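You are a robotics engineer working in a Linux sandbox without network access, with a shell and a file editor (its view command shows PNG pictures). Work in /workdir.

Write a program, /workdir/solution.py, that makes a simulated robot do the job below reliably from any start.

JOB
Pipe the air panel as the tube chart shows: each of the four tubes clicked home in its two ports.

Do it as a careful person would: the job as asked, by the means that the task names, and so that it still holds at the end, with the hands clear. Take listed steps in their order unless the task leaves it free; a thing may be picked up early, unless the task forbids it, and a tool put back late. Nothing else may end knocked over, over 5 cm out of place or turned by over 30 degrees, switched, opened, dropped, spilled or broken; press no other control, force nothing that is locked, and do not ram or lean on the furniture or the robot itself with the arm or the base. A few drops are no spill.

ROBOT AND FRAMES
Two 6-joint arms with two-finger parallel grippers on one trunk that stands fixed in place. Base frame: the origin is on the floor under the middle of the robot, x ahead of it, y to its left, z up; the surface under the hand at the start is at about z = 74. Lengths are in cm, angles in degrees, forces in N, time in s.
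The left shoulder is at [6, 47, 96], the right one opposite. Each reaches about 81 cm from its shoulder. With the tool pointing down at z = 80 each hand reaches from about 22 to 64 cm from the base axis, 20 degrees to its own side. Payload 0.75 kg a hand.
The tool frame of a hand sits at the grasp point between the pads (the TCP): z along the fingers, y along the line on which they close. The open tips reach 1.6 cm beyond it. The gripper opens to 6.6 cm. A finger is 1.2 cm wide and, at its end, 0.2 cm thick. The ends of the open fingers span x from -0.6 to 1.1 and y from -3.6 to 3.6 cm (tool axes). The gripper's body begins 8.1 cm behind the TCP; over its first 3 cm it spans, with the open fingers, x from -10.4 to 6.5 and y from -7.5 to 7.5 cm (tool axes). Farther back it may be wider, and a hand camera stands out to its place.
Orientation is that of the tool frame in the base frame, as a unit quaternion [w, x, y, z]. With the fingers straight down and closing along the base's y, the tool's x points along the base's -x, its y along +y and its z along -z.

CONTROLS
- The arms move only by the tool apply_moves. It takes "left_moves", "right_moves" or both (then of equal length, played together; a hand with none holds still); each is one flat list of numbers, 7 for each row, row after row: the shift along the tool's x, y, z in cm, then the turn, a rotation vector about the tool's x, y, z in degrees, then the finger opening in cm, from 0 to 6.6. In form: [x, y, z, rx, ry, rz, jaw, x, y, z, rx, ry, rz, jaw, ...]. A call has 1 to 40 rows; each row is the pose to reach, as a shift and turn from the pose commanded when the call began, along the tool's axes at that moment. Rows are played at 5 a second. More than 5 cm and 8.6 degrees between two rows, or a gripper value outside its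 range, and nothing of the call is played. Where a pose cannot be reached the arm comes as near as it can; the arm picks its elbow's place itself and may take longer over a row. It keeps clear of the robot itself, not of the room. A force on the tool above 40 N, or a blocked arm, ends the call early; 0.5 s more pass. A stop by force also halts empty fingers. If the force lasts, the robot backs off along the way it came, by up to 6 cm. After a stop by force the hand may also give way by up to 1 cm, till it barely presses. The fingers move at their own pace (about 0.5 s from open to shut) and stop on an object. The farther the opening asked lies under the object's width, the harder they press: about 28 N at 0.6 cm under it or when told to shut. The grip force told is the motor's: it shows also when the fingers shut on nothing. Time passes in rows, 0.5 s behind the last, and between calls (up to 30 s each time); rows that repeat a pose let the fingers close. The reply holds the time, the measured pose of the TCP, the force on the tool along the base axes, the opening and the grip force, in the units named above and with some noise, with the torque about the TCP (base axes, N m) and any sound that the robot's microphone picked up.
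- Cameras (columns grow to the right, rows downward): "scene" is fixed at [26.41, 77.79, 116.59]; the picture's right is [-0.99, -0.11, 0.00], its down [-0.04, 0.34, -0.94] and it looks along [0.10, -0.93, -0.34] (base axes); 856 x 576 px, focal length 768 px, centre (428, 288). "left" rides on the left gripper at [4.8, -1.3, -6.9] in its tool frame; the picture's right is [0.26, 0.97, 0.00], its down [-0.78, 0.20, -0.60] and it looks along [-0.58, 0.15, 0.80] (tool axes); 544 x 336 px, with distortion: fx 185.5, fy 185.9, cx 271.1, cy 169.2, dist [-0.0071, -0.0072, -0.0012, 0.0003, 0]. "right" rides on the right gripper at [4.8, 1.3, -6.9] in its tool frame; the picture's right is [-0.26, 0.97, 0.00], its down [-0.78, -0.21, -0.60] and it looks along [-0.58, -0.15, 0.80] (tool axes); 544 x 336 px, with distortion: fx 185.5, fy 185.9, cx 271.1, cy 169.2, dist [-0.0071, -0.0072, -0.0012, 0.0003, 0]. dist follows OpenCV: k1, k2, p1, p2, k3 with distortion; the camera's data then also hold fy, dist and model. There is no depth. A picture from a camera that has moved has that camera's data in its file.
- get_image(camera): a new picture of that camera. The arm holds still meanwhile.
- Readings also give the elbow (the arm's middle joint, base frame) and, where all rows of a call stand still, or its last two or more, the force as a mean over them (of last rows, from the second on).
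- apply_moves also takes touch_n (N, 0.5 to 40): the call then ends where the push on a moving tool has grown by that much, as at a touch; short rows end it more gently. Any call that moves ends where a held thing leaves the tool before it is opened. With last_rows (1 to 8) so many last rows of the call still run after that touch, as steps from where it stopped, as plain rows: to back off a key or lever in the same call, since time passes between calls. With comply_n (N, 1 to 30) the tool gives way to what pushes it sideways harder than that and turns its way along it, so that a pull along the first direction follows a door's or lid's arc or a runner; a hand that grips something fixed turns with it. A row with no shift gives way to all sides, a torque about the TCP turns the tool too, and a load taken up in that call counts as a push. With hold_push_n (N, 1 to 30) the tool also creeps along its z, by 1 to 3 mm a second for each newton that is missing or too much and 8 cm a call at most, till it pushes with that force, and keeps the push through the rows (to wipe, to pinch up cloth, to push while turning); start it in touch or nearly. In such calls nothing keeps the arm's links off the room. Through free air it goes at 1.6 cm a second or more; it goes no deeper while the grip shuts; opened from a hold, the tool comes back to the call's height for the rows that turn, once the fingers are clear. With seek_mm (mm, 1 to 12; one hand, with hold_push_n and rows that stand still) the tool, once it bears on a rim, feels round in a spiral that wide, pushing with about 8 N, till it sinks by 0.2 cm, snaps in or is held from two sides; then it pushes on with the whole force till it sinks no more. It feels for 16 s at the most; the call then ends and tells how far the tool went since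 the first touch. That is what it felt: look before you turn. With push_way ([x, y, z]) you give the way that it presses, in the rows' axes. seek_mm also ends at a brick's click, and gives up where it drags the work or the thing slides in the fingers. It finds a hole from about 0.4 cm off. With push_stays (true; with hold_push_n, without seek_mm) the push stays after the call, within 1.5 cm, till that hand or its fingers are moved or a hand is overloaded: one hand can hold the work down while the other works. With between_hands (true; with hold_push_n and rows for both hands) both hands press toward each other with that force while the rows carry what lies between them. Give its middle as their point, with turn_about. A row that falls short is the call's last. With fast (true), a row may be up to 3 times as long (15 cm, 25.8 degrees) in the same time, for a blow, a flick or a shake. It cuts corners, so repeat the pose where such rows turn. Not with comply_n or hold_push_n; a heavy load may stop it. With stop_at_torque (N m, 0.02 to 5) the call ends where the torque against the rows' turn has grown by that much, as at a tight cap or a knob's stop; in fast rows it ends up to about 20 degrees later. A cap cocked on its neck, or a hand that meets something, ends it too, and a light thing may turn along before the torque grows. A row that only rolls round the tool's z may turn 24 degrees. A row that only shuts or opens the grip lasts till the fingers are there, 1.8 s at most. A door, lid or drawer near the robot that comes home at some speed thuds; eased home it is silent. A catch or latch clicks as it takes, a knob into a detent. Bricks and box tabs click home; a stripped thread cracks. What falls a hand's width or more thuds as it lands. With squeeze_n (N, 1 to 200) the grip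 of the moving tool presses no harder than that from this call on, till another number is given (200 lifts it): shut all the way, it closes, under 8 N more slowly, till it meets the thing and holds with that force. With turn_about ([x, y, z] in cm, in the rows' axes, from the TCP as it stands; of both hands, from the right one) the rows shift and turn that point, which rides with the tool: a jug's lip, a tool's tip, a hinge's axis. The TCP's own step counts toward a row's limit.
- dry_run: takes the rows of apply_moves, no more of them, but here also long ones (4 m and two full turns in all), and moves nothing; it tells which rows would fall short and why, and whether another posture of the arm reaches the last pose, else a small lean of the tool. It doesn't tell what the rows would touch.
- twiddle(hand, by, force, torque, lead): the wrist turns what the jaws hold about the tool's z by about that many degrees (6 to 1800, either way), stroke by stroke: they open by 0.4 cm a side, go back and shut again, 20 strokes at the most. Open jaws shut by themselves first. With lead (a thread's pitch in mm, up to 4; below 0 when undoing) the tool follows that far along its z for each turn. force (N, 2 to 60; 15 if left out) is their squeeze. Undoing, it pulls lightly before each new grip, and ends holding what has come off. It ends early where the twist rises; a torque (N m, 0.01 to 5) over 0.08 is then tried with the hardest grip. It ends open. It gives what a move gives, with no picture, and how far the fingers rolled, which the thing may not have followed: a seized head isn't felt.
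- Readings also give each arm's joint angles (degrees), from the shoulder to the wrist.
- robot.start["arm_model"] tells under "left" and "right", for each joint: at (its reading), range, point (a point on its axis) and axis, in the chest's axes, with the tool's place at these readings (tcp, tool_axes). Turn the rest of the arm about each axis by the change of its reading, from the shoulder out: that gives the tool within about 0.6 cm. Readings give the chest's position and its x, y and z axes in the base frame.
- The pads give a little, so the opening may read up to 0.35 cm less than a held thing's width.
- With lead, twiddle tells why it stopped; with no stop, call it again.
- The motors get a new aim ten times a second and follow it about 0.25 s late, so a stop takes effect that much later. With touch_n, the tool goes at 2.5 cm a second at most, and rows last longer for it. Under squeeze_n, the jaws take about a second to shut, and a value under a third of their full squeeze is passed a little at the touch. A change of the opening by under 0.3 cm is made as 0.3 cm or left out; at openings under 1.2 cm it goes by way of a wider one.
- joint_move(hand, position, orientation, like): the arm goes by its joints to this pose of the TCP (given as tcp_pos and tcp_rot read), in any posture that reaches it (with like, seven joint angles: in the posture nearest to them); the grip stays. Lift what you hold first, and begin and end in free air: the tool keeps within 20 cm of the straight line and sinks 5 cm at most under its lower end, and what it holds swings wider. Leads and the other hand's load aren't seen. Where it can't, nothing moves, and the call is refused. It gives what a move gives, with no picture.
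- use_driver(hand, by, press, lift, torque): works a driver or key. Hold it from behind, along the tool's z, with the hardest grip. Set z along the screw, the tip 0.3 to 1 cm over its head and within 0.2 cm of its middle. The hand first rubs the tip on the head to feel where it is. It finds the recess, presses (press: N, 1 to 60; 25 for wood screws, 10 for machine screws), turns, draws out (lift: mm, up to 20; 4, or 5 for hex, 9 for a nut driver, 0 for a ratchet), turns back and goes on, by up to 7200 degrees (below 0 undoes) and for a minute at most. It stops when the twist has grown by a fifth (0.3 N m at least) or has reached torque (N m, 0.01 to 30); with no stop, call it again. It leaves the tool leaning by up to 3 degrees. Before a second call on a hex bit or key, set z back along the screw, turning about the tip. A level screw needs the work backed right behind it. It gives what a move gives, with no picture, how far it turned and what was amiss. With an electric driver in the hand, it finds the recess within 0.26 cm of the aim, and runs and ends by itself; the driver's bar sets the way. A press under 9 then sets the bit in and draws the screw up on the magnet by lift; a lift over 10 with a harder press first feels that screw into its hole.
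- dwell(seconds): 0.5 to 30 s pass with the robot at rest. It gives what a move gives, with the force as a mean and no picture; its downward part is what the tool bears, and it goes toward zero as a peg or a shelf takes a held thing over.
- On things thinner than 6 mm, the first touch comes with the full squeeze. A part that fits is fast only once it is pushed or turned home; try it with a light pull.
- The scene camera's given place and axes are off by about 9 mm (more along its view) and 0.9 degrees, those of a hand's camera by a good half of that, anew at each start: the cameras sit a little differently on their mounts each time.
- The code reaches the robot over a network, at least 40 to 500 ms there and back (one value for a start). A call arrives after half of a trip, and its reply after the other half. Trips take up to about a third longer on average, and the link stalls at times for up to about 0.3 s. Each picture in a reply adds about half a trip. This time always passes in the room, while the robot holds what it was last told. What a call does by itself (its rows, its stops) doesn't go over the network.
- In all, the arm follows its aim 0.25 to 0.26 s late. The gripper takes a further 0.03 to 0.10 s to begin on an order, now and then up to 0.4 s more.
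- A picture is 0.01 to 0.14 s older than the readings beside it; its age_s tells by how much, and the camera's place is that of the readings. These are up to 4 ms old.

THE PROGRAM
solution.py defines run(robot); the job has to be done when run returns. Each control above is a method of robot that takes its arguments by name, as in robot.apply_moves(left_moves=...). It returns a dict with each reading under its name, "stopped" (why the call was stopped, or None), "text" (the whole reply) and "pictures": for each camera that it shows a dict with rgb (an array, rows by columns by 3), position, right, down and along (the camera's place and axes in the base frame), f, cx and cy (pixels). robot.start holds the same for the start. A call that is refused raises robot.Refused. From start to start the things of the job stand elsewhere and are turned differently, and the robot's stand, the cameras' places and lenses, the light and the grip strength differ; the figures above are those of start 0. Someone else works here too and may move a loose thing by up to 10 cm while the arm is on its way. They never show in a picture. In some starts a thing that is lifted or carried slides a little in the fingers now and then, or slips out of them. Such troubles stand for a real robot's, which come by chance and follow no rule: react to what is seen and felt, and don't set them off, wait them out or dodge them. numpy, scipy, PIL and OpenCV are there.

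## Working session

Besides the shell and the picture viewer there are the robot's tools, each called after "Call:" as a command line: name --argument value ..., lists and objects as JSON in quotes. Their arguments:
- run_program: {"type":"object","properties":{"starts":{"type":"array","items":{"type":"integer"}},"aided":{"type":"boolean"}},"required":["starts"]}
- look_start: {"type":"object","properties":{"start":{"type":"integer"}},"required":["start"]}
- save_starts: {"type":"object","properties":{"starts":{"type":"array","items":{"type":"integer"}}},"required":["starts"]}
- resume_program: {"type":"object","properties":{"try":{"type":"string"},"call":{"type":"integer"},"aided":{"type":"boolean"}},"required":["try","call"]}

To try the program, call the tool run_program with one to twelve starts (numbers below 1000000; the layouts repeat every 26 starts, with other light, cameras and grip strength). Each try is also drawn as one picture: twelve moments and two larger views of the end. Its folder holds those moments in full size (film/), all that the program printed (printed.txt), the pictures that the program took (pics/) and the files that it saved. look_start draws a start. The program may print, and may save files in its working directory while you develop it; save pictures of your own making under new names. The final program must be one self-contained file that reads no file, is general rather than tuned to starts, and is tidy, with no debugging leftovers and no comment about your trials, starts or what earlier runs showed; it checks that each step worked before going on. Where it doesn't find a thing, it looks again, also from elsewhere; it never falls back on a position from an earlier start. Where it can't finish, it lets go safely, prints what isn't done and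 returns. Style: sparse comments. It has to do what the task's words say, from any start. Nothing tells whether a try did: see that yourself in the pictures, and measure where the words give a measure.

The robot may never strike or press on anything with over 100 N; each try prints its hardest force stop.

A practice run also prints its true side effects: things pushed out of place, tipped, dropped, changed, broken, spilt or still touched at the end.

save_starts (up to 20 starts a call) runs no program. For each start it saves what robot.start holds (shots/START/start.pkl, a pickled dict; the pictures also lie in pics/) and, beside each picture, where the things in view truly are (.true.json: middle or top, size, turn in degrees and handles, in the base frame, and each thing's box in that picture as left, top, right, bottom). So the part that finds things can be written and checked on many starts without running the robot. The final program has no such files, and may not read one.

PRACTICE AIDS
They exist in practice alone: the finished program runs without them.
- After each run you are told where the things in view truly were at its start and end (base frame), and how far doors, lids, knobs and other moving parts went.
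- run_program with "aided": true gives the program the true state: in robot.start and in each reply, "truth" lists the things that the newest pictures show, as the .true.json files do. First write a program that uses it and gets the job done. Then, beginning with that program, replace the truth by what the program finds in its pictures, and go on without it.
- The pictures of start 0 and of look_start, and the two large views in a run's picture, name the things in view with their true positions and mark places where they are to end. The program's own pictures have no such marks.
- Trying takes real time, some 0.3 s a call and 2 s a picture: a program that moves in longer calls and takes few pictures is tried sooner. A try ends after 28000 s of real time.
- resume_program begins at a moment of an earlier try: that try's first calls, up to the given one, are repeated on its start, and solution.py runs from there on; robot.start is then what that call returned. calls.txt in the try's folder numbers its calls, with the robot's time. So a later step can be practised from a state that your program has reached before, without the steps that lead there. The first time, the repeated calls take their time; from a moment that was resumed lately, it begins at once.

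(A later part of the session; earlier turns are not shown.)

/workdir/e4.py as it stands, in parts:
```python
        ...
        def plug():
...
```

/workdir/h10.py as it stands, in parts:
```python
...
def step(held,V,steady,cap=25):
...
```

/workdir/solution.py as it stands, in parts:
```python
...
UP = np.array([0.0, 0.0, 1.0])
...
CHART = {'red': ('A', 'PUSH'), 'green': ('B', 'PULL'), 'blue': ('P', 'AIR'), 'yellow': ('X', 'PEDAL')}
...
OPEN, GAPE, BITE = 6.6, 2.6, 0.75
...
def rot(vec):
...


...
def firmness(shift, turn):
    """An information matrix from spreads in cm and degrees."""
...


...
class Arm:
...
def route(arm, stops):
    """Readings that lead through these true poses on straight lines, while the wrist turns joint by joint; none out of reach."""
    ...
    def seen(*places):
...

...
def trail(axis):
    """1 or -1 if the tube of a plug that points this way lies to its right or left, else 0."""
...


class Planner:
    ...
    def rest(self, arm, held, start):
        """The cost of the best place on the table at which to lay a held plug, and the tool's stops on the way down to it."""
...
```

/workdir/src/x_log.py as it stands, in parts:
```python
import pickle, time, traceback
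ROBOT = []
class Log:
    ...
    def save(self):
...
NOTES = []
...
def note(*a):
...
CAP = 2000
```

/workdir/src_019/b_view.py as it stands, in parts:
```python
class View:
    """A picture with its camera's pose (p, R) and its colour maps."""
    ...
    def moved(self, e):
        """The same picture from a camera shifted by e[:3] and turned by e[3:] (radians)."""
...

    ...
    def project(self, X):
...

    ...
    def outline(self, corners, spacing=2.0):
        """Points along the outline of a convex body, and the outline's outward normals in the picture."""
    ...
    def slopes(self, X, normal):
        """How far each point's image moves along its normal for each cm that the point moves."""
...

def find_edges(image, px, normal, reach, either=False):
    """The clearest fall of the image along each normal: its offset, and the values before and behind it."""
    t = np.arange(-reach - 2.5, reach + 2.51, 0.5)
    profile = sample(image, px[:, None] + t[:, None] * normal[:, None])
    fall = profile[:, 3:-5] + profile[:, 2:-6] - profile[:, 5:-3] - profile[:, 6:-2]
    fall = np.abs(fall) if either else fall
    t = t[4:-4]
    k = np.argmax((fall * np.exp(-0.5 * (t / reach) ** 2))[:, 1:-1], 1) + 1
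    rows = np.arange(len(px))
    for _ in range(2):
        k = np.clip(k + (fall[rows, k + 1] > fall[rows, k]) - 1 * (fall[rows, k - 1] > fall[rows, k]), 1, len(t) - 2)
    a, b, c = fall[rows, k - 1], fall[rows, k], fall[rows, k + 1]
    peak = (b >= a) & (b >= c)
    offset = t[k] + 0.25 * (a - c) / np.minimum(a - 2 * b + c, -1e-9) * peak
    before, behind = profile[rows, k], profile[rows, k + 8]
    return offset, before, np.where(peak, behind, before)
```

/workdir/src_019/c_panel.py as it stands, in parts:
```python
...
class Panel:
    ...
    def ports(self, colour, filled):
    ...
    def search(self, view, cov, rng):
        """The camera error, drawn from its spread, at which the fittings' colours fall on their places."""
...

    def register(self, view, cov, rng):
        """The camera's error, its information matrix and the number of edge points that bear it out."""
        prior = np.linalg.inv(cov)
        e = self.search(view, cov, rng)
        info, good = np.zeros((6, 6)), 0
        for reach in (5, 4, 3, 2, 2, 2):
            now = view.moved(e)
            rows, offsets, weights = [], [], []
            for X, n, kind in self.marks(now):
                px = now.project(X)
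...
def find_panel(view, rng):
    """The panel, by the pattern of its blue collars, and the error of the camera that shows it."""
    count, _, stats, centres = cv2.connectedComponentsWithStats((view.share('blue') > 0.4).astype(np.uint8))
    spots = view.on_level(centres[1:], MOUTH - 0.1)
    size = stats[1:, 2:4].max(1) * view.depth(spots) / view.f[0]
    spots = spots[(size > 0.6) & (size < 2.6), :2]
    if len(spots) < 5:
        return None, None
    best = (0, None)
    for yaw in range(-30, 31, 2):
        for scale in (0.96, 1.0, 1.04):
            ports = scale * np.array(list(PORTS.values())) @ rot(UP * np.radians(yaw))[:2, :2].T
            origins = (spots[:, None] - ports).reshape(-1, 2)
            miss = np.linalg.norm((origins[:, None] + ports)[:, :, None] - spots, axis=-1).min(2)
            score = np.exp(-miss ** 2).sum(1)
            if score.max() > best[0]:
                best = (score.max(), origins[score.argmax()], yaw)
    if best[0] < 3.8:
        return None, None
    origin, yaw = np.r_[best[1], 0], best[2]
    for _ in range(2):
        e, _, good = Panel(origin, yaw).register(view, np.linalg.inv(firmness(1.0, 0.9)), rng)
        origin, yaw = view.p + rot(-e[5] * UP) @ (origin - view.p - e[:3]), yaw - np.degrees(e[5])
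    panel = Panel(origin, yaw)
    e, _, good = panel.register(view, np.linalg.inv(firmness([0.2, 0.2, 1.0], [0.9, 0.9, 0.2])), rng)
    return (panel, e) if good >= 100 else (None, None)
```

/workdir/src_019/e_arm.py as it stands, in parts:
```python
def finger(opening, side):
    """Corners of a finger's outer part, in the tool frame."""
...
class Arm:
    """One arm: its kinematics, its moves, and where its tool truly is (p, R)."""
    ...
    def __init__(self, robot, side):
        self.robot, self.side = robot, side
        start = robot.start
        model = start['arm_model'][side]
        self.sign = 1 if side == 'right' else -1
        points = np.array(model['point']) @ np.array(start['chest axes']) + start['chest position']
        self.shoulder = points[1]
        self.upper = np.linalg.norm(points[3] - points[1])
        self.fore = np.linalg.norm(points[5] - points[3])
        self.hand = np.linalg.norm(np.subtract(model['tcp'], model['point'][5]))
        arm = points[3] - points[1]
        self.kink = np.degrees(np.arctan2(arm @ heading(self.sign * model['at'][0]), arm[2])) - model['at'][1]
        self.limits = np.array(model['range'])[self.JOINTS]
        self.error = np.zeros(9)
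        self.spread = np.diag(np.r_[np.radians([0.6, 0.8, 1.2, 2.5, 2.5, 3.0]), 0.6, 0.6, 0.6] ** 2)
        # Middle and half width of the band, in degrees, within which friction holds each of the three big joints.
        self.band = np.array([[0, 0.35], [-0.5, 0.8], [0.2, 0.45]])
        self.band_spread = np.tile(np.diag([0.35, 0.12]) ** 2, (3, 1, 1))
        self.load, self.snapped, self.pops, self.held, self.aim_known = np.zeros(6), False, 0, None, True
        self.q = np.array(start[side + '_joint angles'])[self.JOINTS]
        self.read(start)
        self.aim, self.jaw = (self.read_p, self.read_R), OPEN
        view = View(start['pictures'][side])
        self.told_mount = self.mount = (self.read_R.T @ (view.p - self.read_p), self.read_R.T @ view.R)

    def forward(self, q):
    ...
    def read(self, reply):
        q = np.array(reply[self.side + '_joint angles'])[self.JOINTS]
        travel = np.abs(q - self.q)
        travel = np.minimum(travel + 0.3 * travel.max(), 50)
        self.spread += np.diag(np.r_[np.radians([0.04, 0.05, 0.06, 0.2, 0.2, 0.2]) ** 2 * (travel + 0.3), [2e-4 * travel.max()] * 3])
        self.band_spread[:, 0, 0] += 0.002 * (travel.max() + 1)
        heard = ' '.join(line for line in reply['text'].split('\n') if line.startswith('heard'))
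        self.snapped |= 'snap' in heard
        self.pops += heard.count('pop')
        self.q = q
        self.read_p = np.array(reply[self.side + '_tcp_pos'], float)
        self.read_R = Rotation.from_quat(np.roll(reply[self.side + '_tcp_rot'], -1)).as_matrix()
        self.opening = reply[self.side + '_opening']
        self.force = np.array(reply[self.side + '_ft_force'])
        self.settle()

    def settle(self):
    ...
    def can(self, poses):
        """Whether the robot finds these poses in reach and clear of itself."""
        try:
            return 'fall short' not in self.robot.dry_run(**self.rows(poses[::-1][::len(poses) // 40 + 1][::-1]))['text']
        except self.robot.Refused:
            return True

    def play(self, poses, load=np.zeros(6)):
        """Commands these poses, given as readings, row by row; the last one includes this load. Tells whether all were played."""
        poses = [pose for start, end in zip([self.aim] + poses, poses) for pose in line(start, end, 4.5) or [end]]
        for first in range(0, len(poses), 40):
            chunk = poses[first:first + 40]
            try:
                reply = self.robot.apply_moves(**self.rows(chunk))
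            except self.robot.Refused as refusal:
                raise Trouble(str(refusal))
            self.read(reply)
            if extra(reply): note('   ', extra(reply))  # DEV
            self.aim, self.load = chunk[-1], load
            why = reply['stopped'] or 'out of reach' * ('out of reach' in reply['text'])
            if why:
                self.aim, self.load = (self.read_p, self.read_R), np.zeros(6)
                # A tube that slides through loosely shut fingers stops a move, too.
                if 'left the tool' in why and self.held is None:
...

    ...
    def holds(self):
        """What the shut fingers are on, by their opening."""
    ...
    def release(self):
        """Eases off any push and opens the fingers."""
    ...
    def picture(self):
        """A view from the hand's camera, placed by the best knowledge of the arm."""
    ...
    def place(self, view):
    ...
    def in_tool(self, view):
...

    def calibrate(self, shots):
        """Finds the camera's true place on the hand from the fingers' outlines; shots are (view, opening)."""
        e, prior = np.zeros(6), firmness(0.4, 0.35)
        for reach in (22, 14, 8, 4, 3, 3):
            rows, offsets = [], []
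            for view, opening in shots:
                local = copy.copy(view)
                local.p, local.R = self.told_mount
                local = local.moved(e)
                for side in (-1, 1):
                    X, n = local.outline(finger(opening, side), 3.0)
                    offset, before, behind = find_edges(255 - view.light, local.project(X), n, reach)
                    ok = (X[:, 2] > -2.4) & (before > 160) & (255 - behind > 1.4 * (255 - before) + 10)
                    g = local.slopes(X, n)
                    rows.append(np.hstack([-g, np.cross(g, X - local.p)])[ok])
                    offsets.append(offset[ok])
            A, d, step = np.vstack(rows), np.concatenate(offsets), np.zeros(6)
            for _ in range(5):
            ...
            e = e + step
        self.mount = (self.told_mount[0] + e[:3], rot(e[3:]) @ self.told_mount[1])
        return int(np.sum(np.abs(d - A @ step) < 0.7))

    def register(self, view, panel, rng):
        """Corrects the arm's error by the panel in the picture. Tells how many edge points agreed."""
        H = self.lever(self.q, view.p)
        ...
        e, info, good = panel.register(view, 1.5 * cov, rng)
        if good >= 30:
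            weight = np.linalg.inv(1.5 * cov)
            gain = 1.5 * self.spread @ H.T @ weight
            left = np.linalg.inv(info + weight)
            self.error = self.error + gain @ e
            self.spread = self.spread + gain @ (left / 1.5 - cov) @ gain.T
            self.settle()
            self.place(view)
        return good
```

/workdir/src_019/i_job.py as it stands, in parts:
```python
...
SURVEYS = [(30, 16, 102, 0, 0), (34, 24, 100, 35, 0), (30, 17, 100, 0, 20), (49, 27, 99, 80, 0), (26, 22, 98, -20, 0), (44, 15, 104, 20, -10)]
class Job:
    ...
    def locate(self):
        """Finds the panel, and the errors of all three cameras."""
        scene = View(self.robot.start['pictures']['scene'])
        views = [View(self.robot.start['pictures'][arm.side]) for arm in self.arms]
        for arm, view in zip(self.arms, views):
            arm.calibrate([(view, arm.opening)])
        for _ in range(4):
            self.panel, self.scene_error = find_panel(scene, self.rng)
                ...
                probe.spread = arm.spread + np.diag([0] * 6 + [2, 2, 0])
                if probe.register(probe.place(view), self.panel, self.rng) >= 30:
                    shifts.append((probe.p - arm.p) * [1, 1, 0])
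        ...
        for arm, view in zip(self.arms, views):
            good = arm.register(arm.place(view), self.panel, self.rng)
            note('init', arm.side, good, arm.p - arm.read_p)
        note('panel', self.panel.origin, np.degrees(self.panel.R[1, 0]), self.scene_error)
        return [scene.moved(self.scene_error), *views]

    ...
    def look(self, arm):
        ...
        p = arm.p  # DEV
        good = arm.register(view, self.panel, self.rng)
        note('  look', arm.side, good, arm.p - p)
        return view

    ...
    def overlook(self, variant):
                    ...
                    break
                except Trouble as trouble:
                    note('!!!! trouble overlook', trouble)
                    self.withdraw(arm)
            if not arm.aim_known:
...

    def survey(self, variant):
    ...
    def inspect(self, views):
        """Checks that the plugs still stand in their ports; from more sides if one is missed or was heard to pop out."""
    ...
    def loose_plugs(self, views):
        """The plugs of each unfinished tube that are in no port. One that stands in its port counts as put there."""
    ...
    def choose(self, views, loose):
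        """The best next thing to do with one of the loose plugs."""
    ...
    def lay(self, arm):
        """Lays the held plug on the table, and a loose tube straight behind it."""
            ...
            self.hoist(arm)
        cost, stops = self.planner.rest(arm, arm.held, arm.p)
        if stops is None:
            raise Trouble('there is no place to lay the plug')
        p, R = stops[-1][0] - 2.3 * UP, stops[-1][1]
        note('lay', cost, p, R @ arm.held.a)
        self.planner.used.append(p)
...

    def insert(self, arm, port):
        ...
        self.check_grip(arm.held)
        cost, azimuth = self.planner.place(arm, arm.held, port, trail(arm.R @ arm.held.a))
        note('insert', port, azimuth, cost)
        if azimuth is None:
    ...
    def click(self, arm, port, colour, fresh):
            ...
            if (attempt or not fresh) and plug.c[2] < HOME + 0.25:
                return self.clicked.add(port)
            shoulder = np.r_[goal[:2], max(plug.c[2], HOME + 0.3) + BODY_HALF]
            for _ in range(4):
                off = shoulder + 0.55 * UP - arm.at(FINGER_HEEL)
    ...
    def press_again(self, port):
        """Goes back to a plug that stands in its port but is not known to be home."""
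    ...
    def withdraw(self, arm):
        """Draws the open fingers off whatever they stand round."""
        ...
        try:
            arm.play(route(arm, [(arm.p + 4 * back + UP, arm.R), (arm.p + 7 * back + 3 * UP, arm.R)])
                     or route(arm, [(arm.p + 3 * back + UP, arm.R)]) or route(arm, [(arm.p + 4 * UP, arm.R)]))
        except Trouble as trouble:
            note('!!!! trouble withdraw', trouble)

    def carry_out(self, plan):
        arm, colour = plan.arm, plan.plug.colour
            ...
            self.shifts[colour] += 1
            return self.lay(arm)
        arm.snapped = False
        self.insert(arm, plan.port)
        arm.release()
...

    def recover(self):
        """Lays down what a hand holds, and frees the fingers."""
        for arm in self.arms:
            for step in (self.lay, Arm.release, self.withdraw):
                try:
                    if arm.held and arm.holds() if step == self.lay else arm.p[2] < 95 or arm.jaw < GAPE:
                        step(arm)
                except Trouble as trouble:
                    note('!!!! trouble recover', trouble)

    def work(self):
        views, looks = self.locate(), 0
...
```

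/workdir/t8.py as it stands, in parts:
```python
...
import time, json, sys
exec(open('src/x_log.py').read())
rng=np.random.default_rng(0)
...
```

```bash
cd /workdir && python3 - <<'E'
import re
def sub(f,a,b,n=1):
    s=open(f).read(); assert s.count(a)>=1,(f,a); assert n==0 or s.count(a)==n,(f,a,s.count(a)); open(f,'w').write(s.replace(a,b))
sub('src/b_view.py',"def find_edges(image, px, normal, reach, either=False):","def find_edges(image, px, normal, reach):")
sub('src/b_view.py',"    fall = np.abs(fall) if either else fall\n","")
sub('src/c_panel.py',"    count, _, stats, centres = cv2","    _, _, stats, centres = cv2")
sub('src/e_arm.py',"""        except self.robot.Refused as refusal:
            note('restate refused', refusal)
            return""","""        except self.robot.Refused:
            note('restate refused')
            return""")
sub('src/e_arm.py',"""        return int(np.sum(np.abs(d - A @ step) < 0.7))

    def register""","""
    def register""")
sub('src/e_arm.py','''    def calibrate(self, shots):
        """Finds the camera's true place on the hand from the fingers' outlines; shots are (view, opening)."""
        e, prior = np.zeros(6), firmness(0.4, 0.35)
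        for reach in (22, 14, 8, 4, 3, 3):
            rows, offsets = [], []
            for view, opening in shots:
                local = copy.copy(view)
                local.p, local.R = self.told_mount
                local = local.moved(e)
                for side in (-1, 1):
                    X, n = local.outline(finger(opening, side), 3.0)
                    offset, before, behind = find_edges(255 - view.light, local.project(X), n, reach)
                    ok = (X[:, 2] > -2.4) & (before > 160) & (255 - behind > 1.4 * (255 - before) + 10)
                    g = local.slopes(X, n)
                    rows.append(np.hstack([-g, np.cross(g, X - local.p)])[ok])
                    offsets.append(offset[ok])
''','''    def calibrate(self, view):
        """Finds the camera's true place on the hand from the fingers' outlines in its picture."""
        told, e, prior = self.in_tool(view), np.zeros(6), firmness(0.4, 0.35)
        for reach in (22, 14, 8, 4, 3, 3):
            local, rows, offsets = told.moved(e), [], []
            for side in (-1, 1):
                X, n = local.outline(finger(self.opening, side), 3.0)
                offset, before, behind = find_edges(255 - view.light, local.project(X), n, reach)
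                ok = (X[:, 2] > -2.4) & (before > 160) & (255 - behind > 1.4 * (255 - before) + 10)
                g = local.slopes(X, n)
                rows.append(np.hstack([-g, np.cross(g, X - local.p)])[ok])
                offsets.append(offset[ok])
''')
sub('src/e_arm.py',"        self.mount = (self.told_mount[0] + e[:3], rot(e[3:]) @ self.told_mount[1])\n","        return told.p + e[:3], rot(e[3:]) @ told.R\n")
sub('src/e_arm.py','''        """Finds the camera's true place on the hand from the fingers' outlines in its picture."""''','''        """The camera's true place on the hand, from the fingers' outlines in its picture."""''')
sub('src/e_arm.py','''        view = View(start['pictures'][side])
        self.told_mount = self.mount = (self.read_R.T @ (view.p - self.read_p), self.read_R.T @ view.R)
''','''        self.mount = self.calibrate(View(start['pictures'][side]))
''')
sub('src/i_job.py','''        for arm, view in zip(self.arms, views):
            arm.calibrate([(view, arm.opening)])
''','')
sub('src/i_job.py','''        """Finds the panel, and the errors of all three cameras."""''','''        """Finds the panel, and by it the errors of the scene camera and of both arms. Returns the pictures."""''')
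sub('src/i_job.py','''            good = arm.register(arm.place(view), self.panel, self.rng)
            note('init', arm.side, good, arm.p - arm.read_p)
''','''            arm.register(arm.place(view), self.panel, self.rng)
            note('init', arm.side, arm.good, arm.p - arm.read_p)
''')
sub('src/i_job.py','''        good = arm.register(view, self.panel, self.rng)
        note('  look', arm.side, good, arm.p - p)
''','''        arm.register(view, self.panel, self.rng)
        note('  look', arm.side, arm.good, arm.p - p)
''')
sub('src/i_job.py',"if probe.register(probe.place(view), self.panel, self.rng) >= 30:","if probe.register(probe.place(view), self.panel, self.rng):")
sub('src/e_arm.py','''Tells how many edge points agreed."""''','''Tells whether enough of it was seen."""''')
sub('src/e_arm.py','''        if good >= 30:
            weight = np.linalg.inv(1.5 * cov)
            gain = 1.5 * self.spread @ H.T @ weight
            left = np.linalg.inv(info + weight)
            self.error = self.error + gain @ e
            self.spread = self.spread + gain @ (left / 1.5 - cov) @ gain.T
            self.settle()
            self.place(view)
        return good
''','''        self.good = good  # DEV
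        if good < 30:
            return False
        weight = np.linalg.inv(1.5 * cov)
        gain = 1.5 * self.spread @ H.T @ weight
        left = np.linalg.inv(info + weight)
        self.error = self.error + gain @ e
        self.spread = self.spread + gain @ (left / 1.5 - cov) @ gain.T
        self.settle()
        self.place(view)
        return True
''')
sub('src/i_job.py','''                except Trouble as trouble:
                    note('!!!! trouble overlook', trouble)
''','''                except Trouble:
                    note('!!!! trouble overlook', sys.exc_info()[1])
''')
sub('src/i_job.py','''        try:
            arm.play(route(arm, [(arm.p + 4 * back + UP, arm.R), (arm.p + 7 * back + 3 * UP, arm.R)])
                     or route(arm, [(arm.p + 3 * back + UP, arm.R)]) or route(arm, [(arm.p + 4 * UP, arm.R)]))
        except Trouble as trouble:
            note('!!!! trouble withdraw', trouble)
''','''        with noted('withdraw'):
            arm.play(route(arm, [(arm.p + 4 * back + UP, arm.R), (arm.p + 7 * back + 3 * UP, arm.R)])
                     or route(arm, [(arm.p + 3 * back + UP, arm.R)]) or route(arm, [(arm.p + 4 * UP, arm.R)]))
''')
sub('src/i_job.py','''            for step in (self.lay, Arm.release, self.withdraw):
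                try:
                    if arm.held and arm.holds() if step == self.lay else arm.p[2] < 95 or arm.jaw < GAPE:
                        step(arm)
                except Trouble as trouble:
                    note('!!!! trouble recover', trouble)
''','''            if arm.held and arm.holds():
                with noted('recover lay'):
                    self.lay(arm)
            if arm.p[2] < 95 or arm.jaw < GAPE:
                with noted('recover release'):
                    arm.release()
            if arm.p[2] < 95:
                self.withdraw(arm)
''')
sub('src/i_job.py','''        cost, stops = self.planner.rest(arm, arm.held, arm.p)
''','''        stops = self.planner.rest(arm, arm.held, arm.p)[1]
''')
sub('src/i_job.py',"note('lay', cost, p,","note('lay', p,")
sub('src/i_job.py','''        cost, azimuth = self.planner.place(arm, arm.held, port, trail(arm.R @ arm.held.a))
        note('insert', port, azimuth, cost)''','''        azimuth = self.planner.place(arm, arm.held, port, trail(arm.R @ arm.held.a))[1]
        note('insert', port, azimuth)''')
sub('src/i_job.py',"                return self.clicked.add(port)\n            shoulder","                self.clicked.add(port)\n                return\n            shoulder")
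sub('src/i_job.py',"                return self.clicked.add(port)\n        raise","                self.clicked.add(port)\n                return\n        raise")
sub('src/i_job.py',"            return self.lay(arm)\n","            self.lay(arm)\n            return\n")
s=open('src/i_job.py').read()
s=s[:s.index("    def work(self):")]+'''    def attempt(self, plan, port):
        """Carries out a plan, or presses the plug in this port again. Returns new pictures of the bench."""
        try:
            if plan:
                self.carry_out(plan)
            else:
                self.press_again(port)
            return self.survey(0)
        except Trouble as trouble:
            note('!!!! trouble', trouble)
            print(f'{plan.plug.colour if plan else self.panel.filled[port]} tube: {trouble}')
        if plan:
            self.planner.failures.append(plan)
        else:
            self.presses[port] += 1
        self.recover()
        return self.survey(0) + self.survey(1 + len(self.planner.failures) % 2)[1:]

    def work(self):
        views, looks = self.locate(), 0
        for _ in range(90):
            if self.robot.t > CAP: break  # DEV
            views = self.inspect(views)
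            loose = self.loose_plugs(views)
            unsure = [port for port in self.panel.filled if port not in self.clicked and self.presses[port] < 4]
            if unsure:
                views, looks = self.attempt(None, unsure[0]), 0
                continue
            plan = self.choose(views, loose)
            if not loose or plan is None and looks >= 2 * len(SURVEYS):
                return
            unseen = any(len(plugs) < len(self.panel.ports(colour, False)) for colour, plugs in loose.items())
            if plan is None or looks < (len(SURVEYS) - 1 if plan.cost > 20 else 2 if plan.cost > 15 or unseen else 0):
                looks += 1
                views = self.survey(looks) + views[1:5]
            else:
                views, looks = self.attempt(plan, None), 0


def run(robot):
    job = Job(robot)
    try:
        job.work()
    except Exception as error:
        note(traceback.format_exc())
        print('Stopped:', error)
        job.recover()
    undone = [f'the {colour} plug in {port}' for colour, ports in CHART.items() for port in ports if port not in job.clicked]
    print('Not done: ' + ', '.join(undone) if undone else 'All four tubes are clicked home.')
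'''
open('src/i_job.py','w').write(s)
s=open('src/x_log.py').read()
s=s.replace('import pickle, time, traceback','import pickle, time, traceback, sys')
s+='''
@contextlib.contextmanager
def noted(what):
    try: yield
    except Trouble as trouble: note('!!!! trouble', what, trouble)
'''
open('src/x_log.py','w').write(s)
open('main.py','w').write('''plain_run = run
def run(robot):
    robot = Log(robot)
    try:
        plain_run(robot)
    finally:
        robot.save(); open('notes.txt', 'w').write('\\n'.join(NOTES))
''')
open('fin.py','w').write('''import ast, glob, re, sys
parts=[open(f).read().strip('\\n') for f in sorted(glob.glob('src/[a-w]_*.py'))]
s='\\n\\n\\n'.join(parts)+'\\n'
lines=s.split('\\n'); drop=set()
for n in ast.walk(ast.parse(s)):
    if isinstance(n,ast.Expr) and isinstance(n.value,ast.Call) and getattr(n.value.func,'id','')=='note':
        drop|=set(range(n.lineno-1,n.end_lineno))
s='\\n'.join(l for i,l in enumerate(lines) if i not in drop and not l.endswith('# DEV'))
s=re.sub(r"noted\\('[^']*'\\)",'contextlib.suppress(Trouble)',s)
s=re.sub(r'\\n{4,}','\\n\\n\\n',s)
ast.parse(s)
assert not re.search(r'\\bnote\\(|DEV|truth|CAP|extra\\(|pickle|open\\(',s)
open(sys.argv[1] if sys.argv[1:] else 'solution.py','w').write(s)
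print(s.count('\\n'),'lines')
''')
E
python3 fin.py /tmp/final.py && python3 -m pyflakes /tmp/final.py; python3 -m pycodestyle --max-line-length=160 /tmp/final.py | head; awk 'length>140' /tmp/final.py | wc -l; cat resume.py; python3 t11.py 100 116
```

```text
1652 lines
8
class Fresh:
    def __init__(self, robot):
        self.r = robot; s = pickle.loads(START); pics = {}
        for c in ('scene', 'left', 'right'):
            r = robot.get_image(camera=c); pics[c] = r['pictures'][c]
        self.start = {**s, **robot.start, 'pictures': pics}
    def __getattr__(self, n): return getattr(self.r, n)
def run(robot):
    global CAP
    robot = Log(Fresh(robot)); CAP = robot.start['t'] + SPAN_T
    try:
        job = Job(robot)
        locate = job.locate
        def located():
            v = locate(); job.panel.filled.update(FILLED); job.clicked |= set(FILLED); return v
        job.locate = located
        job.work()
    except Exception:
        note(traceback.format_exc()); print(traceback.format_exc()[-400:])
    finally:
        robot.save(); open('notes.txt', 'w').write('\n'.join(NOTES))
        print('troubles:', [n.split('trouble ')[1][:40] for n in NOTES if '!!!!' in n][:20])
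100 22 [47.2 -0.3] ['144', '111'] maxerr 0.4 mincov 0.53 light [121, 118, 139] []
116 12 [47.1 -5.3] ['140', '192'] maxerr 0.3 mincov 0.44 light [71, 123, 108] []
python3.13: No module named pyflakes
python3.13: No module named pycodestyle
```

```bash
cd /workdir && python3 fin.py && python3 - <<'E'
import ast,re,collections
s=open('solution.py').read(); t=ast.parse(s)
words=collections.Counter(re.findall(r'[A-Za-z_]\w*',s))
for n in ast.walk(t):
    if isinstance(n,(ast.FunctionDef,ast.ClassDef)) and words[n.name]<2: print('unused def',n.name)
    if isinstance(n,ast.FunctionDef):
        st={x.id for x in ast.walk(n) if isinstance(x,ast.Name) and isinstance(x.ctx,ast.Store)}|{a.arg for a in n.args.args}
        ld={x.id for x in ast.walk(n) if isinstance(x,ast.Name) and isinstance(x.ctx,ast.Load)}
        u=st-ld-{'_','self'}
        if u: print(n.name,'unused',u)
top={x.id for n in t.body if isinstance(n,ast.Assign) for g in n.targets for x in ast.walk(g) if isinstance(x,ast.Name)}
print([w for w in top if words[w]<2])
at_s={x.attr for x in ast.walk(t) if isinstance(x,ast.Attribute) and isinstance(x.ctx,ast.Store)}
at_l={x.attr for x in ast.walk(t) if isinstance(x,ast.Attribute) and isinstance(x.ctx,ast.Load)}
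print('attrs never read',at_s-at_l)
import builtins
defined={x.id for x in ast.walk(t) if isinstance(x,ast.Name) and isinstance(x.ctx,ast.Store)}|{n.name for n in ast.walk(t) if isinstance(n,(ast.FunctionDef,ast.ClassDef,ast.ExceptHandler))}|{a.arg for a in ast.walk(t) if isinstance(a,ast.arg)}|{(a.asname or a.name) for a in ast.walk(t) if isinstance(a,ast.alias)}
print('undefined',{x.id for x in ast.walk(t) if isinstance(x,ast.Name)}-defined-set(dir(builtins)))
E
```

```text
1652 lines
[]
attrs never read {'force'}
undefined set()
```

```bash
cd /workdir && sed -i "s/        self.force = np.array(reply\[self.side + '_ft_force'\])/&  # DEV/" src/e_arm.py && python3 fin.py && cp -r src src_020 && cp solution.py final_020.py && grep -n force solution.py | head
```

```text
1651 lines
632:        """Takes a point of the tool to a goal close by with the big joints alone; it presses down there with this force."""
1464:        """Feels the held plug's stem into the port, as far as it goes without force."""
1510:            ahead, aside, force = NUDGES[k]
1511:            arm.creep(tip, centre + ahead * heading(azimuth) + aside * heading(azimuth + 90) - 0.15 * (depth > 0.2) * UP, force)
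1542:            for force in (10, 17, 22, 26, 29):
1545:                arm.creep(FINGER_HEEL, np.r_[goal[:2], arm.at(FINGER_HEEL)[2]], force)
```

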